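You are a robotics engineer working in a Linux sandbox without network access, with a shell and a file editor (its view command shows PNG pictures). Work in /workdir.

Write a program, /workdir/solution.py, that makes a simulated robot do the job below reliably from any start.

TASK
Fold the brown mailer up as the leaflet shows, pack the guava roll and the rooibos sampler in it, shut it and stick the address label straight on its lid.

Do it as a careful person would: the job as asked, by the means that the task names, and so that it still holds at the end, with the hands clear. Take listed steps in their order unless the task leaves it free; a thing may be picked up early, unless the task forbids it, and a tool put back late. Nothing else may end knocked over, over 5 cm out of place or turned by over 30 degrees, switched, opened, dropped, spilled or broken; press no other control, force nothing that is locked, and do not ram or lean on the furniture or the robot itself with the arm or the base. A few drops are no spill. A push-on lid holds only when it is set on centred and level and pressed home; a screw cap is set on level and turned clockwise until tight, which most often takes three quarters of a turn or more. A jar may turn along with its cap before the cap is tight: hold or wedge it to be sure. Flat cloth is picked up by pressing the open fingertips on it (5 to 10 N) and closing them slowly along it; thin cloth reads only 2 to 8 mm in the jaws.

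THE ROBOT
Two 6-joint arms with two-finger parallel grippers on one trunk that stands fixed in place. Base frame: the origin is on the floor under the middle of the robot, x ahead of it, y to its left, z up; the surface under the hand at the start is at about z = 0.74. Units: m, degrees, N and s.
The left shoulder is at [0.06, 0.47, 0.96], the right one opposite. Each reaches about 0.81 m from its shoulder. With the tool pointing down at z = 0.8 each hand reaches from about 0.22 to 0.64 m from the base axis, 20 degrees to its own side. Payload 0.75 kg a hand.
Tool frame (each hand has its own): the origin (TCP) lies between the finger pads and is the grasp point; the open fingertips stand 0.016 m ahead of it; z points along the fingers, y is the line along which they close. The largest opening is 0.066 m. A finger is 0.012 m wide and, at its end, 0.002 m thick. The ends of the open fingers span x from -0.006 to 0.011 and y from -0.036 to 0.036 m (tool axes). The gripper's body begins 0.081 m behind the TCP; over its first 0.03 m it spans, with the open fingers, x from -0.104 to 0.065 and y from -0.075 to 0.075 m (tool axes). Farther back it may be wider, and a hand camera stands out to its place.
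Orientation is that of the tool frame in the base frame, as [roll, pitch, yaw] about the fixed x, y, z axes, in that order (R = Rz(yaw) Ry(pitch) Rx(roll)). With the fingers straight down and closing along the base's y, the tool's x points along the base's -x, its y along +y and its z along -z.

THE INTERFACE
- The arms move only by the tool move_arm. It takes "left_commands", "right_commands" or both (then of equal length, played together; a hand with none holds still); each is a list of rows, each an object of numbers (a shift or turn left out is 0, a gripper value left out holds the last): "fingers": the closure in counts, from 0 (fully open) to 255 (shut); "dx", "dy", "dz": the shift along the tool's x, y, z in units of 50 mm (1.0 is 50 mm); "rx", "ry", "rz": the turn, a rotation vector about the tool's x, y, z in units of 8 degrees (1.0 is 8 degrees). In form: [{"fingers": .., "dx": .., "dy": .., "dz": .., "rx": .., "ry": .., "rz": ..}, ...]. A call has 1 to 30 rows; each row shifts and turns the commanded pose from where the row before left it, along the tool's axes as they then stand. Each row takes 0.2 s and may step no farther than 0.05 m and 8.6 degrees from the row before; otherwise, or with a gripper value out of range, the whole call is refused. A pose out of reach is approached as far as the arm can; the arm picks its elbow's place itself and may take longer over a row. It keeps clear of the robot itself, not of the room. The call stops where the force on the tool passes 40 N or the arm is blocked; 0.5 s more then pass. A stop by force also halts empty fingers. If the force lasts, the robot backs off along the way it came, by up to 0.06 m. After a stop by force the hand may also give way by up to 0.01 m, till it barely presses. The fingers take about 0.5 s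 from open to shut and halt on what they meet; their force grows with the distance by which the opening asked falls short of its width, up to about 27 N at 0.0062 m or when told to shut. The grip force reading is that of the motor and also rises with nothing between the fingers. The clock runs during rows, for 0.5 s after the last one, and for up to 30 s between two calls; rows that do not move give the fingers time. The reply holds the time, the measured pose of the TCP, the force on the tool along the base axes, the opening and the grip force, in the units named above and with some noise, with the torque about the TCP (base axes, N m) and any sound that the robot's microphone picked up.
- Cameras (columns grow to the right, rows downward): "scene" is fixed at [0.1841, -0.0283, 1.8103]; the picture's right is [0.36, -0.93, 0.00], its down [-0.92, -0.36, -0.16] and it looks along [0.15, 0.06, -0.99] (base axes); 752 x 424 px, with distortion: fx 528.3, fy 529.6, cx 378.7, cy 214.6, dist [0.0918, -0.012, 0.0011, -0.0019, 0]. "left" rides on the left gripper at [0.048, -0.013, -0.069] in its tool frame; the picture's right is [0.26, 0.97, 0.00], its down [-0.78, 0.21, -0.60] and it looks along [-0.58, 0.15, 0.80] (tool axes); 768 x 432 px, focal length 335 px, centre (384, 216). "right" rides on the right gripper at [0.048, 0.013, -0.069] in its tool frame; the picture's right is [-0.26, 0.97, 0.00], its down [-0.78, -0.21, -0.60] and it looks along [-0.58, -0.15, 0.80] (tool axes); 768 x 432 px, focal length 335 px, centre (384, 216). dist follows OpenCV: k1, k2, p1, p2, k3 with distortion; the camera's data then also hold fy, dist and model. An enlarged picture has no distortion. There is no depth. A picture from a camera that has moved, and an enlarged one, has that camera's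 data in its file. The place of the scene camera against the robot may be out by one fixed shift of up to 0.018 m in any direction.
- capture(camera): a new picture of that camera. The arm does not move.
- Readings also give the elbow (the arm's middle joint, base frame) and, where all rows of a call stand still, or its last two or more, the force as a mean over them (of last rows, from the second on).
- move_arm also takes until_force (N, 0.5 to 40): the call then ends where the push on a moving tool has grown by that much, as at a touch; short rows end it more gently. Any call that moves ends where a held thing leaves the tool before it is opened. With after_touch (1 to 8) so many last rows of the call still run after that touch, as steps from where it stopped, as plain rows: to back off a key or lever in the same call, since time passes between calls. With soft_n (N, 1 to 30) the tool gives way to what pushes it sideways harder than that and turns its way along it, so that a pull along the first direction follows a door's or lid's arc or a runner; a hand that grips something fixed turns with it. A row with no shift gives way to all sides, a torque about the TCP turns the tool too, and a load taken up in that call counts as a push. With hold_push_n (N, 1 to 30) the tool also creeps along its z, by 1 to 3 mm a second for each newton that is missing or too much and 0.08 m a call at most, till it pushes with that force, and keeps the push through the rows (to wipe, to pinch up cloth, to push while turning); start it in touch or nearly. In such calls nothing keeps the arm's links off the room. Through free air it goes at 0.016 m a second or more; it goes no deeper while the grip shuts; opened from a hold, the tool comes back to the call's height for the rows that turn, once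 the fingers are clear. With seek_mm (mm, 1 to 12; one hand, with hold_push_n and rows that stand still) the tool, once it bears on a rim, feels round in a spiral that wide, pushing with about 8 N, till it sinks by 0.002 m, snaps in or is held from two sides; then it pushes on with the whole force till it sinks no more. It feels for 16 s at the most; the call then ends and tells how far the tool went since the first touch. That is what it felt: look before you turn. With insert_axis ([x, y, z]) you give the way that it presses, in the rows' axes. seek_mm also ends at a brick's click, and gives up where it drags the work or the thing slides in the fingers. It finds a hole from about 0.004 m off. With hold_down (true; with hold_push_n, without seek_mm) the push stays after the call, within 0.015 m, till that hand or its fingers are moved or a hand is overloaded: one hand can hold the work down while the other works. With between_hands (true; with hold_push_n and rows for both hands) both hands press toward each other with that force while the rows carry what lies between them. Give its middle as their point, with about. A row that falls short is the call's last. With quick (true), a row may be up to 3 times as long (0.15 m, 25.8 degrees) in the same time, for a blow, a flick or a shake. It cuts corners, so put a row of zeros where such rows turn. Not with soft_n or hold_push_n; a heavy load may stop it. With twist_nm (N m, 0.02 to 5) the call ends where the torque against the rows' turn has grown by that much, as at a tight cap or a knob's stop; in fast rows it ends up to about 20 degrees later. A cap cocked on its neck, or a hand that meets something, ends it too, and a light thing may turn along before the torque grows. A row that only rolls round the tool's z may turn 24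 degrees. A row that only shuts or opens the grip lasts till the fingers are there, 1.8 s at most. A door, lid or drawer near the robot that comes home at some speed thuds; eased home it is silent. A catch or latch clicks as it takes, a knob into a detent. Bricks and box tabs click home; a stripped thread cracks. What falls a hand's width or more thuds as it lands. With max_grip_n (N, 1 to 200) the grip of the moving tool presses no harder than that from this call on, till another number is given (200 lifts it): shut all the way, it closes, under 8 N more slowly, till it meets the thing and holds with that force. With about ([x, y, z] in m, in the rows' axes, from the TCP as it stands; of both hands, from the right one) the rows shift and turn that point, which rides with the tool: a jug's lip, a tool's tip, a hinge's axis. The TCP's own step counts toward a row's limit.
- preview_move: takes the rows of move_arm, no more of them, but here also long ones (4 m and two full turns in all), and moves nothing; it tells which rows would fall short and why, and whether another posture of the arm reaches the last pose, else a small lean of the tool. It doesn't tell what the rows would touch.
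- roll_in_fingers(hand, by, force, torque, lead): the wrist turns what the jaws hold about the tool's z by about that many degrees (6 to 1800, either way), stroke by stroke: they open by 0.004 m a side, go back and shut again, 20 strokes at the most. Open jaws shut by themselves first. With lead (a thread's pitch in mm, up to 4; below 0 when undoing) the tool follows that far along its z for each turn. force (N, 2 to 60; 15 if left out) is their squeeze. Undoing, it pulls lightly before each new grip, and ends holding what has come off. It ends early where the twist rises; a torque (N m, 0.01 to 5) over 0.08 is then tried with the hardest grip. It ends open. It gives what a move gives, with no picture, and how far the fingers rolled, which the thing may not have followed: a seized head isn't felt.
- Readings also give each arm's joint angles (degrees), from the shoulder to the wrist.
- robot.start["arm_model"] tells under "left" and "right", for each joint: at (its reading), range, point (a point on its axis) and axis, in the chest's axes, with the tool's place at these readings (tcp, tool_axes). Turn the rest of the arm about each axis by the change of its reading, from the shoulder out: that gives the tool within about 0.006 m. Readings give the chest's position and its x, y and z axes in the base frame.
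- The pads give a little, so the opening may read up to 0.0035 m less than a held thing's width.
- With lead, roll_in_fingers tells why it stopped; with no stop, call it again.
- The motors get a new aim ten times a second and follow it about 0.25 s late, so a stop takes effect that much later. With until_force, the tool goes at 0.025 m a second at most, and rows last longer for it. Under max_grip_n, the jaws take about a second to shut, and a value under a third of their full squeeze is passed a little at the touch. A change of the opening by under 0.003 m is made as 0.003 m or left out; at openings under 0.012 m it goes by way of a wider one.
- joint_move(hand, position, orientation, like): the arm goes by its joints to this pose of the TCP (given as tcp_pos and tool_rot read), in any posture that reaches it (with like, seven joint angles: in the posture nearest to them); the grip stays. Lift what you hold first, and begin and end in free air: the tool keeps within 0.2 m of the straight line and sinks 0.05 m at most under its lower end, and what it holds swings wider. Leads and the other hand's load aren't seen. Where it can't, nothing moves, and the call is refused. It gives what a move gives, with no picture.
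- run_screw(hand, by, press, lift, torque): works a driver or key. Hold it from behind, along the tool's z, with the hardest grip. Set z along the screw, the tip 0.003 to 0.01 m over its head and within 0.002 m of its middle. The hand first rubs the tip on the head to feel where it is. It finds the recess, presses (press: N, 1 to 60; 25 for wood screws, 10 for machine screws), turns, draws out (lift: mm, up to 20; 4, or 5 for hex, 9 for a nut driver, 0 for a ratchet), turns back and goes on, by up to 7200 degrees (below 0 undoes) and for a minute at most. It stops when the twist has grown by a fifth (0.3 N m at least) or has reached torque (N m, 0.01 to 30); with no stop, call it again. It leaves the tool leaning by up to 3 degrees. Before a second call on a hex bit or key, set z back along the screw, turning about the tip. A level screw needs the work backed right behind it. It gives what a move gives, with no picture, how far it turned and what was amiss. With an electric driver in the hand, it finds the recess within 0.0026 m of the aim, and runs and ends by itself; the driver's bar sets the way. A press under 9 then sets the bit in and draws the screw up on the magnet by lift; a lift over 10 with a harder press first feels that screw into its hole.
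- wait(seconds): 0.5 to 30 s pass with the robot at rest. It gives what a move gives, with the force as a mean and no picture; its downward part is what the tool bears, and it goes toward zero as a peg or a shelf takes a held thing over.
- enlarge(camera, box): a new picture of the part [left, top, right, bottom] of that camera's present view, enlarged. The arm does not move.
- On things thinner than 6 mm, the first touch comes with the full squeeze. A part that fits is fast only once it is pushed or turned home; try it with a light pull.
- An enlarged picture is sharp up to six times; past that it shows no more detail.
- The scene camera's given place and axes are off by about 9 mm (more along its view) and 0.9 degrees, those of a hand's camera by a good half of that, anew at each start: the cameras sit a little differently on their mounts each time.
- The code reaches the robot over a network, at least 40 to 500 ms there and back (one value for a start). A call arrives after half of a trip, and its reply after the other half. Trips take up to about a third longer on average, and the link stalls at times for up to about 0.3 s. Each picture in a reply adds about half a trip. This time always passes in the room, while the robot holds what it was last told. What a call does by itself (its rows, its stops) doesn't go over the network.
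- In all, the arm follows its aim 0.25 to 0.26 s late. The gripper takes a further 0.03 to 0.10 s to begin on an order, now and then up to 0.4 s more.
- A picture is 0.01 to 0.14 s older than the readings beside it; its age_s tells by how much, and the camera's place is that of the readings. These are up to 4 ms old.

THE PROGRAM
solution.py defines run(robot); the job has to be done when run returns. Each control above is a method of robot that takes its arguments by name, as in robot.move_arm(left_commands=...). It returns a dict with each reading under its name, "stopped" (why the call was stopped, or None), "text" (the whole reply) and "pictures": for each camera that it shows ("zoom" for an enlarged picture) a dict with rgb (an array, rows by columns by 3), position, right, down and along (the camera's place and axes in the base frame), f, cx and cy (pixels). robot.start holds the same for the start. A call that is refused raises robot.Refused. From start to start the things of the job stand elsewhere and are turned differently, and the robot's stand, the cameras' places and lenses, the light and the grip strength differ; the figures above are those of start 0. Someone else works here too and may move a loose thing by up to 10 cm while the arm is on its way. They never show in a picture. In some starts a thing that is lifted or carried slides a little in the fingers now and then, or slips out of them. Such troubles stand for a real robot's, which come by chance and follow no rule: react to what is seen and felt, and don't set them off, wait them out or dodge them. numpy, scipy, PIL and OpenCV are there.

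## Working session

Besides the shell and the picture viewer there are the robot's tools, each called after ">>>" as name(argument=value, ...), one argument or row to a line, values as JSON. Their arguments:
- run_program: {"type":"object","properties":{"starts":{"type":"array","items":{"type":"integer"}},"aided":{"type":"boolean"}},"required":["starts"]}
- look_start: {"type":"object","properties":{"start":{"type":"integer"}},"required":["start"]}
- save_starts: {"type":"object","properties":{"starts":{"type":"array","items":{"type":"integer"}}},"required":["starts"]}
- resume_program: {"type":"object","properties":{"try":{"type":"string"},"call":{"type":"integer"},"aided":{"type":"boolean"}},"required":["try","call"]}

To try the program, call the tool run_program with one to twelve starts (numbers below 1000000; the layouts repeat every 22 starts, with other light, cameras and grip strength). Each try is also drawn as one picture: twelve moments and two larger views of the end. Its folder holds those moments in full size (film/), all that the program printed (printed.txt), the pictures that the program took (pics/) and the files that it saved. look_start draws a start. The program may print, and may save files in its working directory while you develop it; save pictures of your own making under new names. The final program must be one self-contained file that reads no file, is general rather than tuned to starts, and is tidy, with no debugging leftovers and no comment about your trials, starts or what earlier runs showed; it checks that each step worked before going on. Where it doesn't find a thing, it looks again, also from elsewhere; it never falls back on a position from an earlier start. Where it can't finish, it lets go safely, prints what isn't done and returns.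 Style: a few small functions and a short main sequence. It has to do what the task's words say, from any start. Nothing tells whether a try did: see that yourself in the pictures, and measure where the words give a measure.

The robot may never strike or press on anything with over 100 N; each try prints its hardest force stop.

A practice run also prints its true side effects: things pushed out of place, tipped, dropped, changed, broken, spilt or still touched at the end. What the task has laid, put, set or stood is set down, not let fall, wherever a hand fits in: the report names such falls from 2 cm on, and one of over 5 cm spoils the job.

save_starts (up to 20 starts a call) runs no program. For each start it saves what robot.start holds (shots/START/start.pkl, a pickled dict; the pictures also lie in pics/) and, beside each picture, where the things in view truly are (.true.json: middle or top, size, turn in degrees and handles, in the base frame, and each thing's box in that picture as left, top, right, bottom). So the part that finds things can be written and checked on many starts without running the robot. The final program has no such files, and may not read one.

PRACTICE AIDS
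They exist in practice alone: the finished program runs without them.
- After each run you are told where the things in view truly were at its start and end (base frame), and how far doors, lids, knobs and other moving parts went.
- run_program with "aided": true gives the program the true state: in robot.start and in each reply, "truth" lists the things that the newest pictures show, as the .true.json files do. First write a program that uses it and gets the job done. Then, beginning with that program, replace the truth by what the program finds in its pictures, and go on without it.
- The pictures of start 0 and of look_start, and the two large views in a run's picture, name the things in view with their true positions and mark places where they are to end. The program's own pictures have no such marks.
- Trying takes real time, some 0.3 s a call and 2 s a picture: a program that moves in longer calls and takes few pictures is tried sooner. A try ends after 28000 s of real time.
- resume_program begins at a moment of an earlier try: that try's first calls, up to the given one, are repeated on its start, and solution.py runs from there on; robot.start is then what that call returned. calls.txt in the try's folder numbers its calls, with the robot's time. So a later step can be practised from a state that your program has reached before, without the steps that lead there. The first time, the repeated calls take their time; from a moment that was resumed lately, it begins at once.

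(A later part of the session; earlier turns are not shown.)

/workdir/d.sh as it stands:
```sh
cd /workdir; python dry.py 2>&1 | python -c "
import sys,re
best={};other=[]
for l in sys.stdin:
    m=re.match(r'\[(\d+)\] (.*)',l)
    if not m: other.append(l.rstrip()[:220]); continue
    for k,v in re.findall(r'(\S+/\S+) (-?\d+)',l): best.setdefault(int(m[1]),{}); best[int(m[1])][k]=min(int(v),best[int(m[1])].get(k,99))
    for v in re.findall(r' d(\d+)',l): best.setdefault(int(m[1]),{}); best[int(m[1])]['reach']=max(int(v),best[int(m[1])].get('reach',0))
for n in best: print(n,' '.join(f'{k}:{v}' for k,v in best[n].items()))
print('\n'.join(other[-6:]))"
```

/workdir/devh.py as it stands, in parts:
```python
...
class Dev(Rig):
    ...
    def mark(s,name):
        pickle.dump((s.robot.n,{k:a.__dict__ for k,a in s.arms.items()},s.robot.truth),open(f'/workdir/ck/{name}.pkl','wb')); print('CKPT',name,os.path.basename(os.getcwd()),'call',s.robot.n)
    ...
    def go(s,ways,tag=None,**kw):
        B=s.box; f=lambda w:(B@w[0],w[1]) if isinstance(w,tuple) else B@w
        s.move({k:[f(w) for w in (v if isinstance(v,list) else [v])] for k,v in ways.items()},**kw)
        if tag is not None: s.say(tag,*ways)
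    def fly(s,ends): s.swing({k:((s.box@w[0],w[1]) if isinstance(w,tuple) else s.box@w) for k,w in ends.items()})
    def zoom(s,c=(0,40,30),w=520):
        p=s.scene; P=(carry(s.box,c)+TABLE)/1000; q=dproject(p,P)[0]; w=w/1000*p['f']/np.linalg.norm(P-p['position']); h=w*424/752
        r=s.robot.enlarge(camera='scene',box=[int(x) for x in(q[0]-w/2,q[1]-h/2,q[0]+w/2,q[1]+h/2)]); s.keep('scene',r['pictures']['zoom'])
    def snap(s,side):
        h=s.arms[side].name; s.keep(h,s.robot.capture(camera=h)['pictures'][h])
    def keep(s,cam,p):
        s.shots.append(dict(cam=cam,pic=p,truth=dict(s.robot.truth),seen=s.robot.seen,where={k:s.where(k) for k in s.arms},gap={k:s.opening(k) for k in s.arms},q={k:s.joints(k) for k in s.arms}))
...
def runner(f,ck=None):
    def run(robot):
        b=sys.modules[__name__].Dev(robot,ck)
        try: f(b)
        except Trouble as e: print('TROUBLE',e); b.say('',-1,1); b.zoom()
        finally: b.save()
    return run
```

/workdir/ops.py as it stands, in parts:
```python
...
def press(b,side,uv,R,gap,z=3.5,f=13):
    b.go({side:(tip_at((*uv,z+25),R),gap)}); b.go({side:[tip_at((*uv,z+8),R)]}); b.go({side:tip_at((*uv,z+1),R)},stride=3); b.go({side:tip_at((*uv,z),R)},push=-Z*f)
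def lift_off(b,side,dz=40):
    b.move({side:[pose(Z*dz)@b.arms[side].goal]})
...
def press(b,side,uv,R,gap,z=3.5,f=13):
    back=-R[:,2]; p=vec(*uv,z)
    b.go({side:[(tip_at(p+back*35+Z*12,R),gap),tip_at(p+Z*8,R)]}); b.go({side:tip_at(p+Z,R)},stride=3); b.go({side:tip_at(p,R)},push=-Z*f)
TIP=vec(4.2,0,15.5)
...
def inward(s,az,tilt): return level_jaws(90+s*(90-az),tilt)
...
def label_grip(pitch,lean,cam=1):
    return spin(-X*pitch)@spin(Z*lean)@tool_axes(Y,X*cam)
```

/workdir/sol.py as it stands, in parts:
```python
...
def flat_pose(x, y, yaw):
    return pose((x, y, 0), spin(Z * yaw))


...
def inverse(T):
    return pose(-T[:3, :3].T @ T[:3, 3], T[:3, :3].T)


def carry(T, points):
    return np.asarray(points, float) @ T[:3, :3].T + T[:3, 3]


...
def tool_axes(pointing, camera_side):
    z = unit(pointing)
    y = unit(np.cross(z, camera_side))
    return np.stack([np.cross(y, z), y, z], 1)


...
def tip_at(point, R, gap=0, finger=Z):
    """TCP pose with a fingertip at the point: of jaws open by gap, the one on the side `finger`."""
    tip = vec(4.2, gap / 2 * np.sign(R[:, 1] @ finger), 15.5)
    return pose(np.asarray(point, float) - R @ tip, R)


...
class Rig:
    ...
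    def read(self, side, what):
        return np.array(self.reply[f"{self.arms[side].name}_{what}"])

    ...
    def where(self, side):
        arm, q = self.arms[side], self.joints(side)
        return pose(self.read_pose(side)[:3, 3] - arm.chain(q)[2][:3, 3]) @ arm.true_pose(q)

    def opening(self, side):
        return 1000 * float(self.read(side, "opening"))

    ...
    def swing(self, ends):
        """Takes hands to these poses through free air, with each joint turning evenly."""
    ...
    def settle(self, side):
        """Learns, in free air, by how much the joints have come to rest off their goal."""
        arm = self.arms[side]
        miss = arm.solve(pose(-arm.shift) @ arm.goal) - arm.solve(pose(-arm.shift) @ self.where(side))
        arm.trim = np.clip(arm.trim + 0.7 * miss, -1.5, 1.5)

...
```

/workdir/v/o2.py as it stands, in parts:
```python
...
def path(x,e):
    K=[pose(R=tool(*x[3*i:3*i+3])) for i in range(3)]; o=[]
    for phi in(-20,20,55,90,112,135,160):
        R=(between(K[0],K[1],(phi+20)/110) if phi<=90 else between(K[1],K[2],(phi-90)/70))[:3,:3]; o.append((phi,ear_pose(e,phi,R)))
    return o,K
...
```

>>> resume_program(
  try="051_start21",
  call=265,
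  aided=true,
)

```text
start 21: the program ran to its end; ended at 606 s after 110 calls; force stops 0; side effects: none; picture: runs/052_start21/film.png
truly, at the start (base frame, m): brown mailer middle [0.325, -0.013, 0.741], turned -91.0 degrees; guava roll middle [0.374, 0.287, 0.748], turned 177.0 degrees; brown mailer inside top [0.329, -0.013, 0.743], turned -91.0 degrees; rooibos sampler middle [0.407, 0.42, 0.749], turned 110.0 degrees; address label middle [0.282, -0.319, 0.815], turned -119.0 degrees; brown mailer right outer wall middle [0.322, -0.136, 0.741], turned to -0.0 degrees (shut 90.0, open 0.0); brown mailer back wall middle [0.411, -0.015, 0.741], turned to -0.0 degrees (shut 90.0, open 0.0); brown mailer right back ear middle [0.407, -0.13, 0.741], turned to 0.0 degrees (shut 90.0, open 0.0); brown mailer right wall top middle [0.322, -0.169, 0.741], turned to 0.0 degrees (shut 90.0, open 0.0); brown mailer front wall middle [0.239, -0.011, 0.741], turned to 0.0 degrees (shut 90.0, open 0.0); brown mailer right front ear middle [0.238, -0.126, 0.741], turned to -0.0 degrees (shut 90.0, open 0.0); brown mailer right inner wall middle [0.321, -0.201, 0.741], turned to 0.0 degrees (shut 90.0, open 0.0); brown mailer right lid wing middle [0.494, -0.12, 0.741], turned to 0.0 degrees (shut 90.0, open 0.0); brown mailer lid middle [0.496, -0.017, 0.741], turned to -0.0 degrees (shut 90.0, open 0.0); brown mailer left outer wall middle [0.328, 0.11, 0.741], turned to -0.0 degrees (shut 90.0, open 0.0); brown mailer left back ear middle [0.412, 0.1, 0.741], turned to 0.0 degrees (shut 90.0, open 0.0)
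truly, at the end (base frame, m): address label middle [0.282, -0.319, 0.815], turned -119.0 degrees; label feeder middle [0.319, -0.34, 0.777], turned -119.0 degrees; brown mailer left wall top middle [0.365, 0.112, 0.801], turned to 81.7 degrees (shut 90.0, open 0.0); brown mailer left outer wall middle [0.365, 0.115, 0.771], turned to 89.6 degrees (shut 90.0, open 0.0); brown mailer left inner wall middle [0.365, 0.108, 0.772], turned to 97.5 degrees (shut 90.0, open 0.0); brown mailer left lid wing middle [0.365, 0.099, 0.777], turned to 103.2 degrees (shut 90.0, open 0.0); brown mailer lid middle [0.365, 0.022, 0.798], turned to 91.1 degrees (shut 90.0, open 0.0); brown mailer front wall middle [0.308, 0.022, 0.771], turned to 89.1 degrees (shut 90.0, open 0.0); brown mailer tuck flap middle [0.311, 0.022, 0.77], turned to 88.5 degrees (shut 90.0, open 0.0); brown mailer back wall middle [0.421, 0.021, 0.771], turned to 91.3 degrees (shut 90.0, open 0.0); white plug middle [0.263, 0.526, 0.746], turned -177.0 degrees; brown mailer right wall top middle [0.364, -0.068, 0.801], turned to 80.8 degrees (shut 90.0, open 0.0); brown mailer right inner wall middle [0.364, -0.065, 0.773], turned to 98.4 degrees (shut 90.0, open 0.0); blue plug middle [0.192, 0.551, 0.746], turned -177.0 degrees; brown mailer right outer wall middle [0.364, -0.072, 0.771], turned to 89.6 degrees (shut 90.0, open 0.0); dryer leaflet middle [0.691, 0.254, 0.873], turned 93.0 degrees
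truly, parts that move: brown mailer right outer wall turns from 90 (shut) to 0 (open) degrees: -0 at the start, -0 to 89.6 on the way, 89.6 at the end; brown mailer back wall turns from 90 (shut) to 0 (open) degrees: -0 at the start, -0 to 91.3 on the way, 91.3 at the end; brown mailer right back ear turns from 90 (shut) to 0 (open) degrees: 0 at the start, 0 to 0 on the way, 0 at the end; brown mailer right wall top turns from 90 (shut) to 0 (open) degrees: 0 at the start, 0 to 80.8 on the way, 80.8 at the end; brown mailer front wall turns from 90 (shut) to 0 (open) degrees: 0 at the start, 0 to 89.1 on the way, 89.1 at the end; brown mailer right front ear turns from 90 (shut) to 0 (open) degrees: -0 at the start, -0 to -0 on the way, -0 at the end; brown mailer right inner wall turns from 90 (shut) to 0 (open) degrees: 0 at the start, 0 to 98.4 on the way, 98.4 at the end; brown mailer right lid wing turns from 90 (shut) to 0 (open) degrees: 0 at the start, 0 to 103.3 on the way, 103.3 at the end
1 right hand would fall short: row 2 (row 2: the arm would meet the robot's body; short by 0.01 m and 0.0 degrees; no clear posture reaches the last pose from here; it does with the tool turned by [1.0, 8.0, -13.0] degrees about the base axes)
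1 90 [1, 1, 1, 1, 1, 1, 1, 1, 1]
2 right hand would fall short: row 2 (row 2: joint 6 at its end (1 is at the shoulder); short by 0.047 m and 0.0 degrees; no clear posture reaches the last pose from here; it does with the tool turned by [-3.0, 15.0, 26.0] degrees about the base axes)
1 80 [1, 1, 1, 1, 1, 1, 1, 1, 2]
3 right hand would fall short: row 2 (row 2: the arm would meet the robot's body; short by 0.035 m and 0.0 degrees; no clear posture reaches the last pose from here)
4 right hand would fall short: row 2 (row 2: joint 6 at its end (1 is at the shoulder); short by 0.064 m and 0.0 degrees; no clear posture reaches the last pose from here)
5 right hand would fall short: row 1, 2 (row 1: joint 6 at its end (1 is at the shoulder); short by 0.006 m and 7.0 degrees; no clear posture reaches the last pose from here)
1 70 [1, 1, 3, 3, 3, 3, 3, 4, 5]
1 60 [3, 3, 3, 3, 3, 3, 3, 5, 5]
6 right hand would fall short: row 1, 2 (row 1: the arm would meet the robot's body; short by 0.005 m and 3.0 degrees; no clear posture reaches the last pose from here)
1 50 [3, 3, 3, 3, 6, 6, 5, 5, 5]
1 40 [3, 3, 3, 6, 6, 6, 6, 5, 5]
7 every row is in reach
-1 90 [1, 7, 1, 1, 1, 1, 1, 1, 1]
-1 80 [2, 1, 1, 1, 1, 1, 1, 1, 1]
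8 right hand would fall short: row 1, 2 (row 1: joint 6 at its end (1 is at the shoulder); short by 0.007 m and 8.0 degrees; no clear posture reaches the last pose from here; it does with the tool turned by [11.0, 15.0, -24.0] degrees about the base axes)
-1 70 [8, 2, 3, 3, 3, 3, 3, 3, 3]
-1 60 [5, 5, 5, 3, 3, 3, 3, 3, 3]
-1 50 [5, 5, 5, 5, 6, 6, 6, 6, 3]
-1 40 [5, 5, 5, 5, 6, 6, 6, 6, 3]
```

```bash
cd /workdir && cat >> ops.py <<'E'
def hzoom(b,side,P,w):
    a=b.arms[side]; C=b.where(side)@a.mount; q=carry(inverse(C),P); x,y=384+335*q[0]/q[2],216+335*q[1]/q[2]; w=w*335/q[2]; h=w*432/768
    r=b.robot.enlarge(camera=a.name,box=[int(v) for v in(x-w/2,y-h/2,x+w/2,y+h/2)]); b.keep(a.name,r['pictures']['zoom'])
def lsay(b,tag):
    o=[]
    for k in('address label','label feeder'):
        t=b.robot.truth[k]; o.append(f"{k[:5]}{'' if k in b.robot.seen else '?'} {np.round(carry(inverse(b.box),np.array(t['centre'])*1000-TABLE))} y{t['yaw']} t{t['tilt']} {t['foot_top_z']}")
    T=inverse(b.box)@b.where(1); print(tag,carry(T,TIP).round(),b.box[:3,:3].T@b.read(1,'wrist_force'),f'g{b.opening(1):.1f}',*o)
E
cat > solution.py <<'E'
import sys; sys.path.insert(0,'/workdir')
from ops import *
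CK='shut'
def main(b):
    t=b.robot.truth['address label']; c=np.array(t['centre'])*1000-TABLE; b.box=flat_pose(*c[:2],t['yaw'])
    b.swing({-1:(tip_at((270,-130,95),tool_axes(vec(0,-1,.1),Z)),OPEN)}); look=lambda:hzoom(b,-1,carry(b.box,(0,-10,80)),170)
    R=label_grip(90,0,-1); b.fly({1:(tip_at((-22,-35,130),R),0)}); b.go({1:tip_at((-22,-35,82),R)},rest=1); b.settle(1)
    b.go({1:tip_at((-22,-33,66),R)},stride=3); lsay(b,'down'); look(); b.go({1:tip_at((-22,-35,100),R)}); lsay(b,'up')
    R=label_grip(62,0,-1); P=lambda v,z,g:(tip_at((0,v,z),R,g,-Y),g)
    b.go({1:[P(-48,95,56),P(-48,62,56)]},stride=10,rest=1); b.settle(1); b.go({1:P(-33,60,56)},stride=3); look()
    b.go({1:P(-30,70,50)},stride=3); lsay(b,'lift'); look()
    b.go({1:[P(-26,77,40),P(-25,78,0)]},stride=3,rest=2); lsay(b,'pinch'); look()
    b.go({1:P(-15,105,0)},stride=3); lsay(b,'peel'); look()
    b.go({1:P(5,150,0)},stride=5); lsay(b,'peel'); look()
run=runner(main,CK)
E
sh d.sh
```

```text
6 L.f+/R.f+:11 L.cam/R.f+:0 L.f+/plate:21 L.rail/plate:5 L.d405/table:-34
7 L.cam/R.f+:22 R.f+/label:6 R.f-/label:6
8 R.f+/feeder:11 R.f+/label:0 R.f-/label:0 R.f-/feeder:17
  File "/workdir/ops.py", line 93, in hzoom
    r=b.robot.enlarge(camera=a.name,box=[int(v) for v in(x-w/2,y-h/2,x+w/2,y+h/2)]); b.keep(a.name,r['pictures']['zoom'])
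      ^^^^^^^^^^^^^^^
  File "/workdir/devh.py", line 16, in __getattr__
    f=getattr(s._r,k)
AttributeError: 'Fake' object has no attribute 'enlarge'
```

```bash
cd /workdir && sed -i 's/tip_at((270,-130,95),tool_axes(vec(0,-1,.1),Z))/tip_at((272,-60,108),tool_axes(vec(0,-1,0),-X))/' solution.py && sed -i 's/^def hzoom(b,side,P,w):/def hzoom(b,side,P,w):\n    if type(b).__name__=="Dry": return/' ops.py && sh d.sh | cut -c1-200
```

```text
6 L.f-/R.f+:0
7 L.f-/R.f+:31 R.f+/label:6 R.f-/label:6
8 R.f+/feeder:11 R.f+/label:0 R.f-/label:0 R.f-/feeder:17
down [-22. -33.  66.] [ 0.2 -0.5 -0.6] g2.0 addre [-0.  0. 75.] y-119.0 t0 [0.814, 0.816] label [ 0. 43. 37.] y-119.0 t0 [0.74, 0.815]
up [-22. -35. 100.] [ 0.2 -0.5 -0.6] g2.0 addre [-0.  0. 75.] y-119.0 t0 [0.814, 0.816] label [ 0. 43. 37.] y-119.0 t0 [0.74, 0.815]
FAIL step 2 of 10 [ -9.  -33.2 118. ] a pose is past a joint's stop of the right arm
[  49.9   -4.   138.2  -15.7   44.6 -180. ]
['File "/workdir/solution.py", line 10, in main\n    b.go({1:[P(-48,95,56),P(-48,62,56)]},stride=10,rest=1); b.settle(1); b.go({1:P(-33,60,56)},stride=3); look()', 'File "/workdir/dry.py", line 31, in
```

```bash
cd /workdir && python - <<'E'
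s=open('solution.py').read()
s=s.replace('label_grip(90,0,-1)','label_grip(90,0,1)').replace('label_grip(62,0,-1)','label_grip(66,0,1)')
l=s.split('\n'); i=[k for k,x in enumerate(l) if 'b.swing({-1' in x][0]; l[i],l[i+1]=l[i+1],l[i]
s='\n'.join(l).replace(',56)',',52)').replace('P(-33,60','P(-34,60')
open('solution.py','w').write(s)
E
sh d.sh | cut -c1-120 | head -8
```

```text
6 R.f+/label:6 R.f-/label:6
8 R.f+/label:0 R.f-/feeder:11 R.f-/label:0 R.f+/feeder:17
10 R.f+/plate:11 R.f+/label:0 R.f-/feeder:5 R.f-/label:5
11 R.f+/plate:20 R.f+/feeder:14 R.f+/label:0 R.f-/feeder:7 R.f-/label:7
12 R.f+/feeder:9 R.f+/label:0 R.f-/feeder:6 R.f-/label:2
13 R.f+/feeder:10 R.f+/label:7 R.f-/feeder:9 R.f-/label:7
down [-22. -33.  66.] [ 0.2 -0.5 -0.6] g2.0 addre [-0.  0. 75.] y-119.0 t0 [0.814, 0.816] label [ 0. 43. 37.] y-119.0 t0
up [-22. -35. 100.] [ 0.2 -0.5 -0.6] g2.0 addre [-0.  0. 75.] y-119.0 t0 [0.814, 0.816] label [ 0. 43. 37.] y-119.0 t0 [
```

>>> resume_program(
  try="051_start21",
  call=265,
  aided=true,
)

```text
start 21: the program crashed; ended at 593 s after 5 calls; force stops 0; side effects: parcel label is still touched; parcel front is still touched; parcel lid is still touched; picture: runs/053_start21/film.png
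truly, at the start (base frame, m): brown mailer middle [0.325, -0.013, 0.741], turned -91.0 degrees; guava roll middle [0.374, 0.287, 0.748], turned 177.0 degrees; brown mailer inside top [0.329, -0.013, 0.743], turned -91.0 degrees; rooibos sampler middle [0.407, 0.42, 0.749], turned 110.0 degrees; address label middle [0.282, -0.319, 0.815], turned -119.0 degrees; brown mailer right outer wall middle [0.322, -0.136, 0.741], turned to -0.0 degrees (shut 90.0, open 0.0); brown mailer back wall middle [0.411, -0.015, 0.741], turned to -0.0 degrees (shut 90.0, open 0.0); brown mailer right back ear middle [0.407, -0.13, 0.741], turned to 0.0 degrees (shut 90.0, open 0.0); brown mailer right wall top middle [0.322, -0.169, 0.741], turned to 0.0 degrees (shut 90.0, open 0.0); brown mailer front wall middle [0.239, -0.011, 0.741], turned to 0.0 degrees (shut 90.0, open 0.0); brown mailer right front ear middle [0.238, -0.126, 0.741], turned to -0.0 degrees (shut 90.0, open 0.0); brown mailer right inner wall middle [0.321, -0.201, 0.741], turned to 0.0 degrees (shut 90.0, open 0.0); brown mailer right lid wing middle [0.494, -0.12, 0.741], turned to 0.0 degrees (shut 90.0, open 0.0); brown mailer lid middle [0.496, -0.017, 0.741], turned to -0.0 degrees (shut 90.0, open 0.0); brown mailer left outer wall middle [0.328, 0.11, 0.741], turned to -0.0 degrees (shut 90.0, open 0.0); brown mailer left back ear middle [0.412, 0.1, 0.741], turned to 0.0 degrees (shut 90.0, open 0.0)
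truly, at the end (base frame, m): address label middle [0.285, -0.32, 0.81], turned -119.0 degrees; label feeder middle [0.319, -0.34, 0.777], turned -119.0 degrees; brown mailer tuck flap middle [0.31, -0.009, 0.773], turned to 90.1 degrees (shut 90.0, open 0.0); brown mailer lid middle [0.364, -0.005, 0.8], turned to 89.5 degrees (shut 90.0, open 0.0); brown mailer front wall middle [0.307, -0.009, 0.771], turned to 89.1 degrees (shut 90.0, open 0.0); brown mailer right wall top middle [0.37, -0.095, 0.802], turned to 80.8 degrees (shut 90.0, open 0.0); brown mailer right inner wall middle [0.37, -0.091, 0.773], turned to 98.4 degrees (shut 90.0, open 0.0); brown mailer right outer wall middle [0.37, -0.098, 0.772], turned to 89.6 degrees (shut 90.0, open 0.0); brown mailer left wall top middle [0.357, 0.085, 0.802], turned to 81.7 degrees (shut 90.0, open 0.0); brown mailer left lid wing middle [0.358, 0.072, 0.779], turned to 103.2 degrees (shut 90.0, open 0.0); brown mailer back wall middle [0.42, -0.001, 0.773], turned to 91.3 degrees (shut 90.0, open 0.0); brown mailer left inner wall middle [0.358, 0.081, 0.773], turned to 97.5 degrees (shut 90.0, open 0.0); brown mailer left outer wall middle [0.358, 0.088, 0.772], turned to 89.6 degrees (shut 90.0, open 0.0); mailer leaflet middle [0.721, -0.195, 0.873], turned -87.0 degrees
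truly, parts that move: brown mailer right outer wall turns from 90 (shut) to 0 (open) degrees: -0 at the start, -0 to 89.6 on the way, 89.6 at the end; brown mailer back wall turns from 90 (shut) to 0 (open) degrees: -0 at the start, -0 to 91.3 on the way, 91.3 at the end; brown mailer right back ear turns from 90 (shut) to 0 (open) degrees: 0 at the start, 0 to 0 on the way, 0 at the end; brown mailer right wall top turns from 90 (shut) to 0 (open) degrees: 0 at the start, 0 to 80.8 on the way, 80.8 at the end; brown mailer front wall turns from 90 (shut) to 0 (open) degrees: 0 at the start, 0 to 89.1 on the way, 89.1 at the end; brown mailer right front ear turns from 90 (shut) to 0 (open) degrees: -0 at the start, -0 to -0 on the way, -0 at the end; brown mailer right inner wall turns from 90 (shut) to 0 (open) degrees: 0 at the start, 0 to 98.4 on the way, 98.4 at the end; brown mailer right lid wing turns from 90 (shut) to 0 (open) degrees: 0 at the start, 0 to 103.3 on the way, 103.2 at the end
down [-20. -35.  63.] [ 0.9 -1.8  5. ] g0.0 addre [-1.  3. 70.] y-119.0 t5 [0.801, 0.818] label [ 0. 43. 37.] y-119.0 t0 [0.74, 0.815]
Traceback (most recent call last):
  File "/workdir/devh.py", line 83, in run
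    try: f(b)
         ~^^^
  File "solution.py", line 8, in main
    b.go({1:tip_at((-22,-33,66),R)},stride=3); lsay(b,'down'); look(); b.go({1:tip_at((-22,-35,100),R)}); lsay(b,'up')
                                                               ~~~~^^
  File "solution.py", line 7, in <lambda>
    b.swing({-1:(tip_at((272,-60,108),tool_axes(vec(0,-1,0),-X)),OPEN)}); look=lambda:hzoom(b,-1,carry(b.box,(0,-10,80)),170)
                                                                                      ~~~~~^^^^^^^^^^^^^^^^^^^^^^^^^^^^^^^^^^
  File "/workdir/ops.py", line 94, in hzoom
    r=b.robot.enlarge(camera=a.name,box=[int(v) for v in(x-w/2,y-h/2,x+w/2,y+h/2)]); b.keep(a.name,r['pictures']['zoom'])
  File "/workdir/devh.py", line 18, in g
    s.n+=1; r=f(**kw)
              ~^^^^^^
Refused: -30 is not a number from 0 to 432
```

View /workdir/v/last.png

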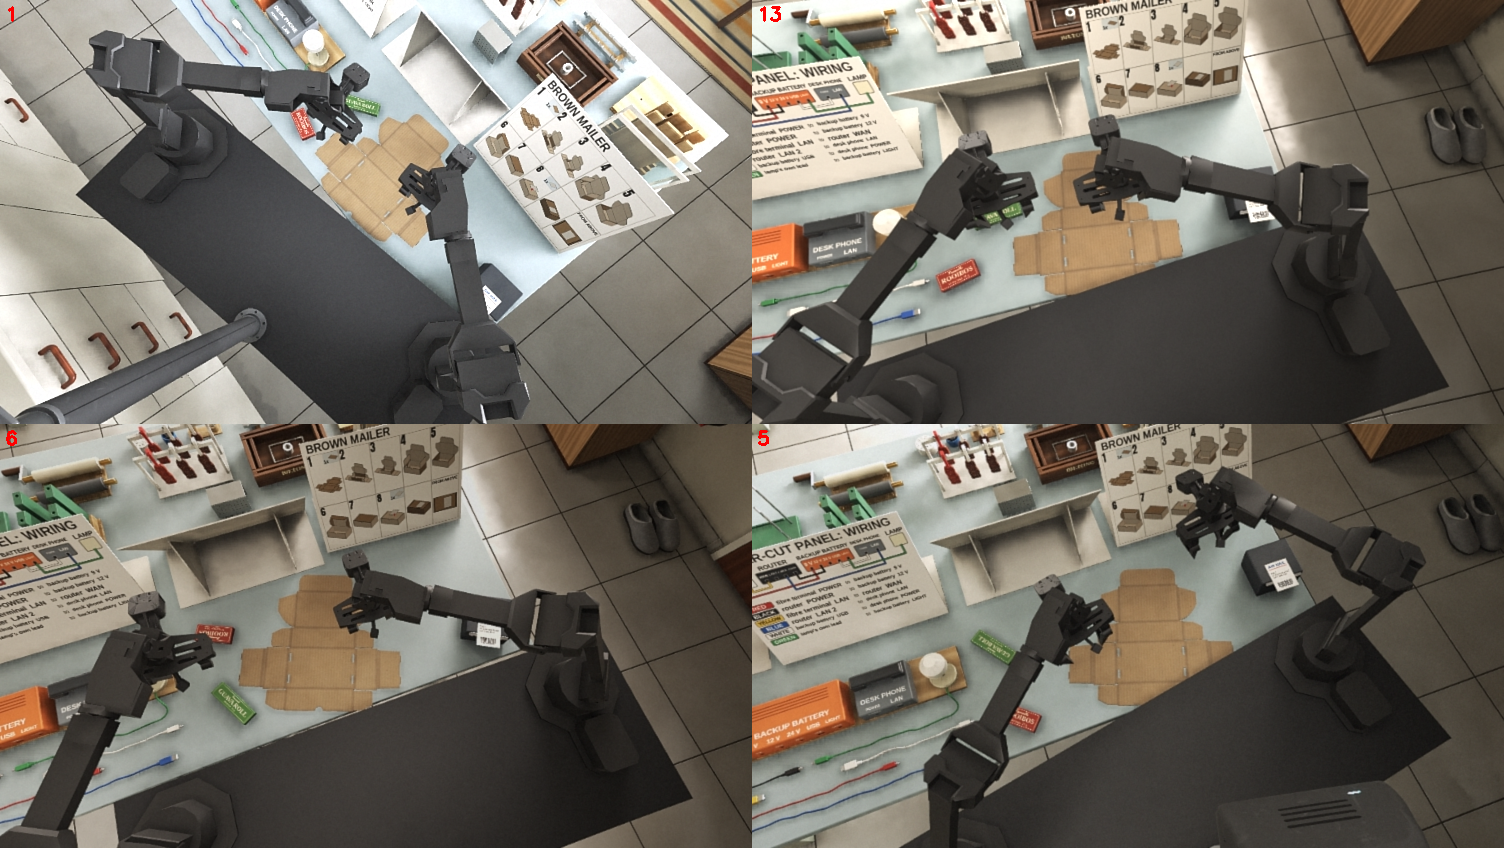

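```bash
cd /workdir && sed -i 's/tip_at((272,-60,108),tool_axes(vec(0,-1,0),-X))/tip_at((300,0,185),tool_axes(vec(0,-1,0),Z))/' solution.py && sed -i 's/; h=w\*432\/768$/; h=w*432\/768; x=np.clip(x,w\/2,767-w\/2); y=np.clip(y,h\/2,431-h\/2)/' ops.py && sh d.sh | cut -c1-120 | head -3
```

```text
6 R.f+/label:6 R.f-/label:6
8 R.f+/label:0 R.f-/feeder:11 R.f-/label:0 R.f+/feeder:17
10 R.f+/plate:11 R.f+/label:0 R.f-/feeder:5 R.f-/label:5
```

>>> resume_program(
  try="051_start21",
  call=265,
  aided=true,
)

```text
start 21: the program ran to its end; ended at 613 s after 18 calls; force stops 0; side effects: parcel label is still touched; picture: runs/054_start21/film.png
truly, at the start (base frame, m): brown mailer middle [0.325, -0.013, 0.741], turned -91.0 degrees; guava roll middle [0.374, 0.287, 0.748], turned 177.0 degrees; brown mailer inside top [0.329, -0.013, 0.743], turned -91.0 degrees; rooibos sampler middle [0.407, 0.42, 0.749], turned 110.0 degrees; address label middle [0.282, -0.319, 0.815], turned -119.0 degrees; brown mailer right outer wall middle [0.322, -0.136, 0.741], turned to -0.0 degrees (shut 90.0, open 0.0); brown mailer back wall middle [0.411, -0.015, 0.741], turned to -0.0 degrees (shut 90.0, open 0.0); brown mailer right back ear middle [0.407, -0.13, 0.741], turned to 0.0 degrees (shut 90.0, open 0.0); brown mailer right wall top middle [0.322, -0.169, 0.741], turned to 0.0 degrees (shut 90.0, open 0.0); brown mailer front wall middle [0.239, -0.011, 0.741], turned to 0.0 degrees (shut 90.0, open 0.0); brown mailer right front ear middle [0.238, -0.126, 0.741], turned to -0.0 degrees (shut 90.0, open 0.0); brown mailer right inner wall middle [0.321, -0.201, 0.741], turned to 0.0 degrees (shut 90.0, open 0.0); brown mailer right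 lid wing middle [0.494, -0.12, 0.741], turned to 0.0 degrees (shut 90.0, open 0.0); brown mailer lid middle [0.496, -0.017, 0.741], turned to -0.0 degrees (shut 90.0, open 0.0); brown mailer left outer wall middle [0.328, 0.11, 0.741], turned to -0.0 degrees (shut 90.0, open 0.0); brown mailer left back ear middle [0.412, 0.1, 0.741], turned to 0.0 degrees (shut 90.0, open 0.0)
truly, at the end (base frame, m): address label middle [0.292, -0.322, 0.87], turned -119.0 degrees; label feeder middle [0.319, -0.34, 0.777], turned -119.0 degrees; brown mailer lid middle [0.365, 0.022, 0.798], turned to 91.1 degrees (shut 90.0, open 0.0); brown mailer front wall middle [0.308, 0.022, 0.771], turned to 89.1 degrees (shut 90.0, open 0.0); brown mailer tuck flap middle [0.311, 0.022, 0.77], turned to 88.5 degrees (shut 90.0, open 0.0); brown mailer right wall top middle [0.364, -0.068, 0.801], turned to 80.8 degrees (shut 90.0, open 0.0); brown mailer left wall top middle [0.365, 0.112, 0.801], turned to 81.7 degrees (shut 90.0, open 0.0); brown mailer left lid wing middle [0.365, 0.099, 0.777], turned to 103.2 degrees (shut 90.0, open 0.0); brown mailer right inner wall middle [0.364, -0.065, 0.773], turned to 98.4 degrees (shut 90.0, open 0.0); brown mailer right outer wall middle [0.364, -0.072, 0.771], turned to 89.6 degrees (shut 90.0, open 0.0); brown mailer left inner wall middle [0.365, 0.108, 0.772], turned to 97.5 degrees (shut 90.0, open 0.0); brown mailer left outer wall middle [0.365, 0.115, 0.771], turned to 89.6 degrees (shut 90.0, open 0.0); brown mailer back wall middle [0.421, 0.021, 0.771], turned to 91.3 degrees (shut 90.0, open 0.0)
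truly, parts that move: brown mailer right outer wall turns from 90 (shut) to 0 (open) degrees: -0 at the start, -0 to 89.6 on the way, 89.6 at the end; brown mailer back wall turns from 90 (shut) to 0 (open) degrees: -0 at the start, -0 to 91.3 on the way, 91.3 at the end; brown mailer right back ear turns from 90 (shut) to 0 (open) degrees: 0 at the start, 0 to 0 on the way, 0 at the end; brown mailer right wall top turns from 90 (shut) to 0 (open) degrees: 0 at the start, 0 to 80.8 on the way, 80.8 at the end; brown mailer front wall turns from 90 (shut) to 0 (open) degrees: 0 at the start, 0 to 89.1 on the way, 89.1 at the end; brown mailer right front ear turns from 90 (shut) to 0 (open) degrees: -0 at the start, -0 to -0 on the way, -0 at the end; brown mailer right inner wall turns from 90 (shut) to 0 (open) degrees: 0 at the start, 0 to 98.4 on the way, 98.4 at the end; brown mailer right lid wing turns from 90 (shut) to 0 (open) degrees: 0 at the start, 0 to 103.3 on the way, 103.3 at the end
down [-20. -34.  64.] [ 2.8 -1.4  4.3] g0.0 addre [-1.  3. 70.] y-119.0 t5 [0.801, 0.818] label [ 0. 43. 37.] y-119.0 t0 [0.74, 0.815]
up [-24. -33. 100.] [-0.5  0.7 -7.2] g0.0 addre [-0.  0. 75.] y-119.0 t1 [0.815, 0.816] label [ 0. 43. 37.] y-119.0 t0 [0.74, 0.815]
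lift [-2. -7. 79.] [-0.1 -1.3 -9.1] g49.4 addre [-0.  1. 81.] y-119.0 t8 [0.815, 0.828] label [ 0. 43. 37.] y-119.0 t0 [0.74, 0.815]
pinch [  2. -17.  81.] [-3. 11.  9.] g0.0 addre [ 0.  8. 88.] y-119.0 t0 [0.815, 0.84] label [ 0. 43. 37.] y-119.0 t0 [0.74, 0.815]
peel [ -2. -15. 105.] [ 0.5  0.6 -7.7] g0.0 addre [-4.  6. 99.] y-119.0 t36 [0.815, 0.864] label [ 0. 43. 37.] y-119.0 t0 [0.74, 0.815]
peel [ -0.   4. 150.] [-1.6 -1.2 -7.1] g0.0 addre [ -2.  10. 130.] y-119.0 t68 [0.832, 0.908] label [ 0. 43. 37.] y-119.0 t0 [0.74, 0.815]
```

View /workdir/v/last.png

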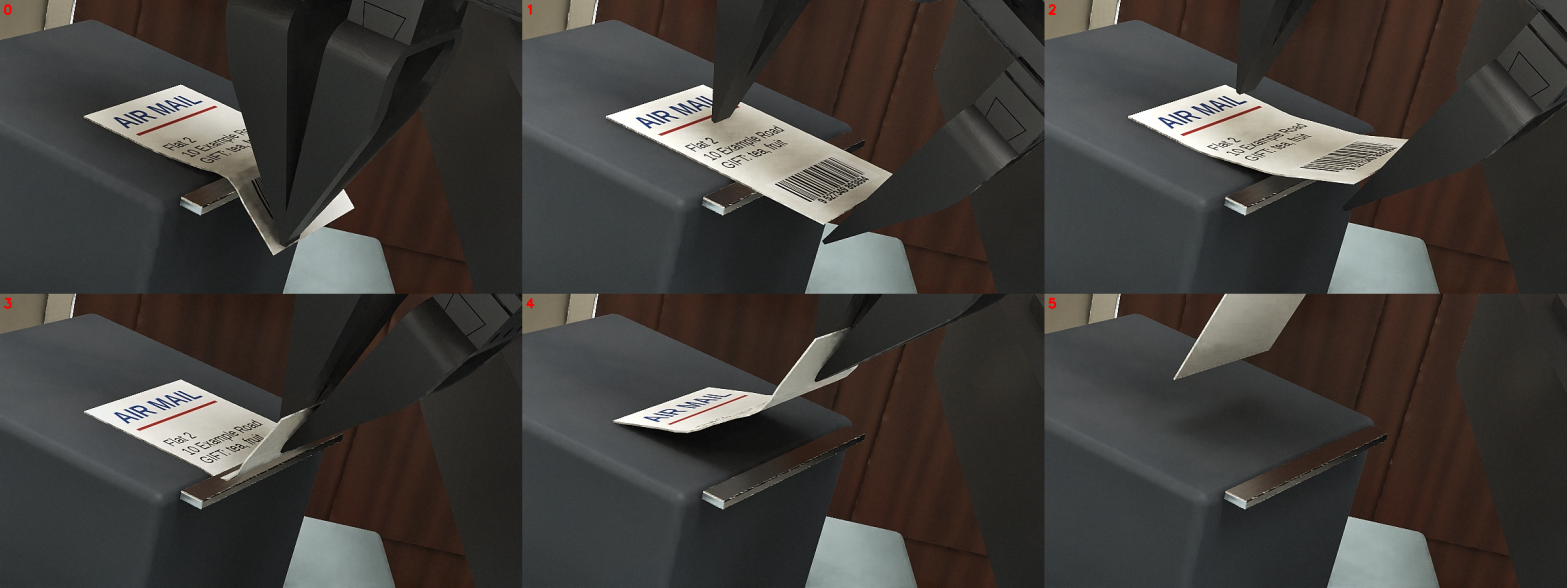

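```bash
cd /workdir
cat > solution.py <<'E'
import sys; sys.path.insert(0,'/workdir')
from ops import *
CK='shut'
def main(b):
    B=b.box; t=b.robot.truth['address label']; c=np.array(t['centre'])*1000-TABLE; L=b.box=flat_pose(*c[:2],t['yaw'])
    R=label_grip(72,0,1); P=lambda v,z,g:(tip_at((0,v,z),R,g,-Y),g)
    b.fly({1:P(-40,130,60)}); b.go({1:[P(-48,90,60),P(-48,75,60)]},stride=10,rest=1); b.settle(1); b.go({1:[P(-48,63,60),P(-38,63,60)]},stride=3)
    b.go({1:[P(-33,75,50),P(-29,84,30),P(-28,86,0)]},stride=3,rest=2); lsay(b,'pinch'); b.snap(1)
    b.go({1:[P(-18,112,0),P(5,160,0)]},stride=5); lsay(b,'peel'); b.box=B
    R=label_grip(26,0,1); b.go({1:P(-29,125,0)},rest=1); b.settle(1); lsay(b,'hover'); b.zoom((0,0,60),300); b.mark('hover')
    b.go({1:P(-24,92,0)},stride=4); lsay(b,'touch'); b.go({1:[P(-27,78,0),P(-29,66,0)]},stride=3); lsay(b,'laid'); b.zoom((0,0,60),300)
    RL=inward(-1,-10,35); b.fly({-1:(tip_at((-40,30,120),RL),0)}); press(b,-1,(0,32),RL,0,59,6); lift_off(b,-1,15);  press(b,-1,(0,5),RL,0,59,6); lsay(b,'pressed')
    b.go({1:P(-29,66,16)},rest=1); b.go({1:[P(-50,70,16),P(-70,85,16)]},stride=3); lsay(b,'out'); b.snap(-1); lift_off(b,1,80)
    for v in(-15,-33): lift_off(b,-1,15);  press(b,-1,(0,v),RL,0,59,6)
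    lift_off(b,-1,40); b.fly({-1:tip_at((-230,-30,170),inward(-1,20,40))}); lsay(b,'done')
    b.box=L; R=label_grip(80,0,1); b.fly({1:P(-35,120,0)}); b.go({1:P(-35,55,0)}); b.go({1:P(-8,55,0)},stride=3); lsay(b,'pushed'); b.go({1:[P(-35,55,0),P(-35,120,0)]}); b.box=B; b.zoom((0,0,60),300)
run=runner(main,CK)
E
sh d.sh | cut -c1-120 | grep -v addre
```

```text
7 R.f+/label:0 R.f+/plate:17 R.f-/feeder:6 R.f-/label:6
8 R.f+/label:0 R.f-/feeder:12 R.f-/label:10 R.f+/feeder:15
10 R.rail/plate:18
11 R.rail/plate:9 R.body/plate:10 R.wrist/plate:14 R.d405/plate:19
12 L.rail/R.rail:26 L.f-/R.f-:28
13 R.rail/plate:0 R.d405/plate:22 R.body/plate:13 R.wrist/plate:21 L.f-/R.f-:17 L.rail/R.f-:24 R.cam/plate:19 R.f+/plate
14 L.d405/R.f-:15 L.rail/R.f+:32 L.f-/R.f+:28
15 L.f-/R.f+:21 L.f-/R.f-:15
16 R.f+/label:0 R.f-/feeder:0 R.f-/label:0 R.f+/feeder:0
```

>>> resume_program(
  try="051_start21",
  call=265,
  aided=true,
)

```text
start 21: the program ran to its end; ended at 646 s after 38 calls; force stops 0; side effects: none; picture: runs/055_start21/film.png
truly, at the start (base frame, m): brown mailer middle [0.325, -0.013, 0.741], turned -91.0 degrees; guava roll middle [0.374, 0.287, 0.748], turned 177.0 degrees; brown mailer inside top [0.329, -0.013, 0.743], turned -91.0 degrees; rooibos sampler middle [0.407, 0.42, 0.749], turned 110.0 degrees; address label middle [0.282, -0.319, 0.815], turned -119.0 degrees; brown mailer right outer wall middle [0.322, -0.136, 0.741], turned to -0.0 degrees (shut 90.0, open 0.0); brown mailer back wall middle [0.411, -0.015, 0.741], turned to -0.0 degrees (shut 90.0, open 0.0); brown mailer right back ear middle [0.407, -0.13, 0.741], turned to 0.0 degrees (shut 90.0, open 0.0); brown mailer right wall top middle [0.322, -0.169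, 0.741], turned to 0.0 degrees (shut 90.0, open 0.0); brown mailer front wall middle [0.239, -0.011, 0.741], turned to 0.0 degrees (shut 90.0, open 0.0); brown mailer right front ear middle [0.238, -0.126, 0.741], turned to -0.0 degrees (shut 90.0, open 0.0); brown mailer right inner wall middle [0.321, -0.201, 0.741], turned to 0.0 degrees (shut 90.0, open 0.0); brown mailer right lid wing middle [0.494, -0.12, 0.741], turned to 0.0 degrees (shut 90.0, open 0.0); brown mailer lid middle [0.496, -0.017, 0.741], turned to -0.0 degrees (shut 90.0, open 0.0); brown mailer left outer wall middle [0.328, 0.11, 0.741], turned to -0.0 degrees (shut 90.0, open 0.0); brown mailer left back ear middle [0.412, 0.1, 0.741], turned to 0.0 degrees (shut 90.0, open 0.0)
truly, at the end (base frame, m): brown mailer middle [0.364, 0.023, 0.741], turned -90.0 degrees; address label middle [0.358, 0.025, 0.8], turned -91.0 degrees; label feeder middle [0.335, -0.347, 0.777], turned -120.0 degrees; brown mailer left wall top middle [0.364, 0.113, 0.801], turned to 81.7 degrees (shut 90.0, open 0.0); brown mailer left outer wall middle [0.364, 0.116, 0.771], turned to 89.6 degrees (shut 90.0, open 0.0); brown mailer left front ear middle [0.332, 0.113, 0.77], turned to 89.5 degrees (shut 90.0, open 0.0); brown mailer left inner wall middle [0.364, 0.109, 0.772], turned to 97.5 degrees (shut 90.0, open 0.0); brown mailer left lid wing middle [0.364, 0.1, 0.777], turned to 103.2 degrees (shut 90.0, open 0.0); brown mailer right front ear middle [0.331, -0.067, 0.77], turned to 89.5 degrees (shut 90.0, open 0.0); brown mailer right wall top middle [0.363, -0.067, 0.801], turned to 80.8 degrees (shut 90.0, open 0.0); brown mailer right outer wall middle [0.363, -0.071, 0.771], turned to 89.6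 degrees (shut 90.0, open 0.0); brown mailer right inner wall middle [0.363, -0.064, 0.773], turned to 98.4 degrees (shut 90.0, open 0.0); brown mailer lid middle [0.364, 0.023, 0.798], turned to 91.2 degrees (shut 90.0, open 0.0); brown mailer right lid wing middle [0.364, -0.054, 0.777], turned to 103.2 degrees (shut 90.0, open 0.0); brown mailer front wall middle [0.307, 0.023, 0.771], turned to 89.3 degrees (shut 90.0, open 0.0); brown mailer tuck flap middle [0.31, 0.023, 0.77], turned to 88.3 degrees (shut 90.0, open 0.0)
truly, parts that move: brown mailer right outer wall turns from 90 (shut) to 0 (open) degrees: -0 at the start, -0 to 89.6 on the way, 89.6 at the end; brown mailer back wall turns from 90 (shut) to 0 (open) degrees: -0 at the start, -0 to 91.3 on the way, 91.1 at the end; brown mailer right back ear turns from 90 (shut) to 0 (open) degrees: 0 at the start, 0 to 0 on the way, 0 at the end; brown mailer right wall top turns from 90 (shut) to 0 (open) degrees: 0 at the start, 0 to 80.8 on the way, 80.8 at the end; brown mailer front wall turns from 90 (shut) to 0 (open) degrees: 0 at the start, 0 to 89.3 on the way, 89.3 at the end; brown mailer right front ear turns from 90 (shut) to 0 (open) degrees: -0 at the start, -0 to 89.5 on the way, 89.5 at the end; brown mailer right inner wall turns from 90 (shut) to 0 (open) degrees: 0 at the start, 0 to 98.4 on the way, 98.4 at the end; brown mailer right lid wing turns from 90 (shut) to 0 (open) degrees: 0 at the start, 0 to 103.3 on the way, 103.2 at the end
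pinch [  2. -28.  86.] [ 0.4 -0.7  6. ] g0.0 addre [ 2. -2. 89.] y-120.0 t1 [0.815, 0.842] label [ 0. 43. 37.] y-119.0 t0 [0.74, 0.815]
peel [ -1.   5. 160.] [-1.  -0.7 -7.3] g0.0 addre [ -0.  11. 136.] y-119.0 t74 [0.836, 0.916] label [ 0. 43. 37.] y-119.0 t0 [0.74, 0.815]
hover [  1. -32. 121.] [13.1 -1.2  4.1] g0.0 addre [  1. -11. 108.] y-91.0 t32 [0.827, 0.869] label [362. -45.  37.] y-119.0 t0 [0.74, 0.815]
CKPT hover 055_start21 call 273
touch [ -1. -24.  94.] [ 4.8 -1.8  3.7] g0.0 addre [-2. -3. 81.] y-91.0 t30 [0.801, 0.842] label? [362. -45.  37.] y-119.0 t0 [0.74, 0.815]
laid [ -2. -30.  68.] [10.1 -1.5  4.7] g0.0 addre [-2. -5. 69.] y-91.0 t3 [0.801, 0.816] label? [362. -45.  37.] y-119.0 t0 [0.74, 0.815]
pressed [ -2. -30.  68.] [ 7.6 -0.2  4.6] g0.0 addre [-2. -5. 68.] y-91.0 t7 [0.8, 0.816] label? [362. -45.  37.] y-119.0 t0 [0.74, 0.815]
out [ -0. -55.  81.] [-11.8   2.   -7.5] g16.2 addre [-2. -6. 65.] y-91.0 t10 [0.8, 0.81] label? [362. -45.  37.] y-119.0 t0 [0.74, 0.815]
done [ -1. -58. 162.] [-1.4  1.3 -5.7] g16.2 addre [-3. -7. 60.] y-91.0 t2 [0.798, 0.802] label? [362. -45.  37.] y-119.0 t0 [0.74, 0.815]
pushed [-15.  -7.  43.] [  5.7 -21.5  13.5] g0.0 addre [-338. -100.   60.] y-91.0 t2 [0.798, 0.802] label [-1. 60. 37.] y-120.0 t0 [0.74, 0.815]
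```

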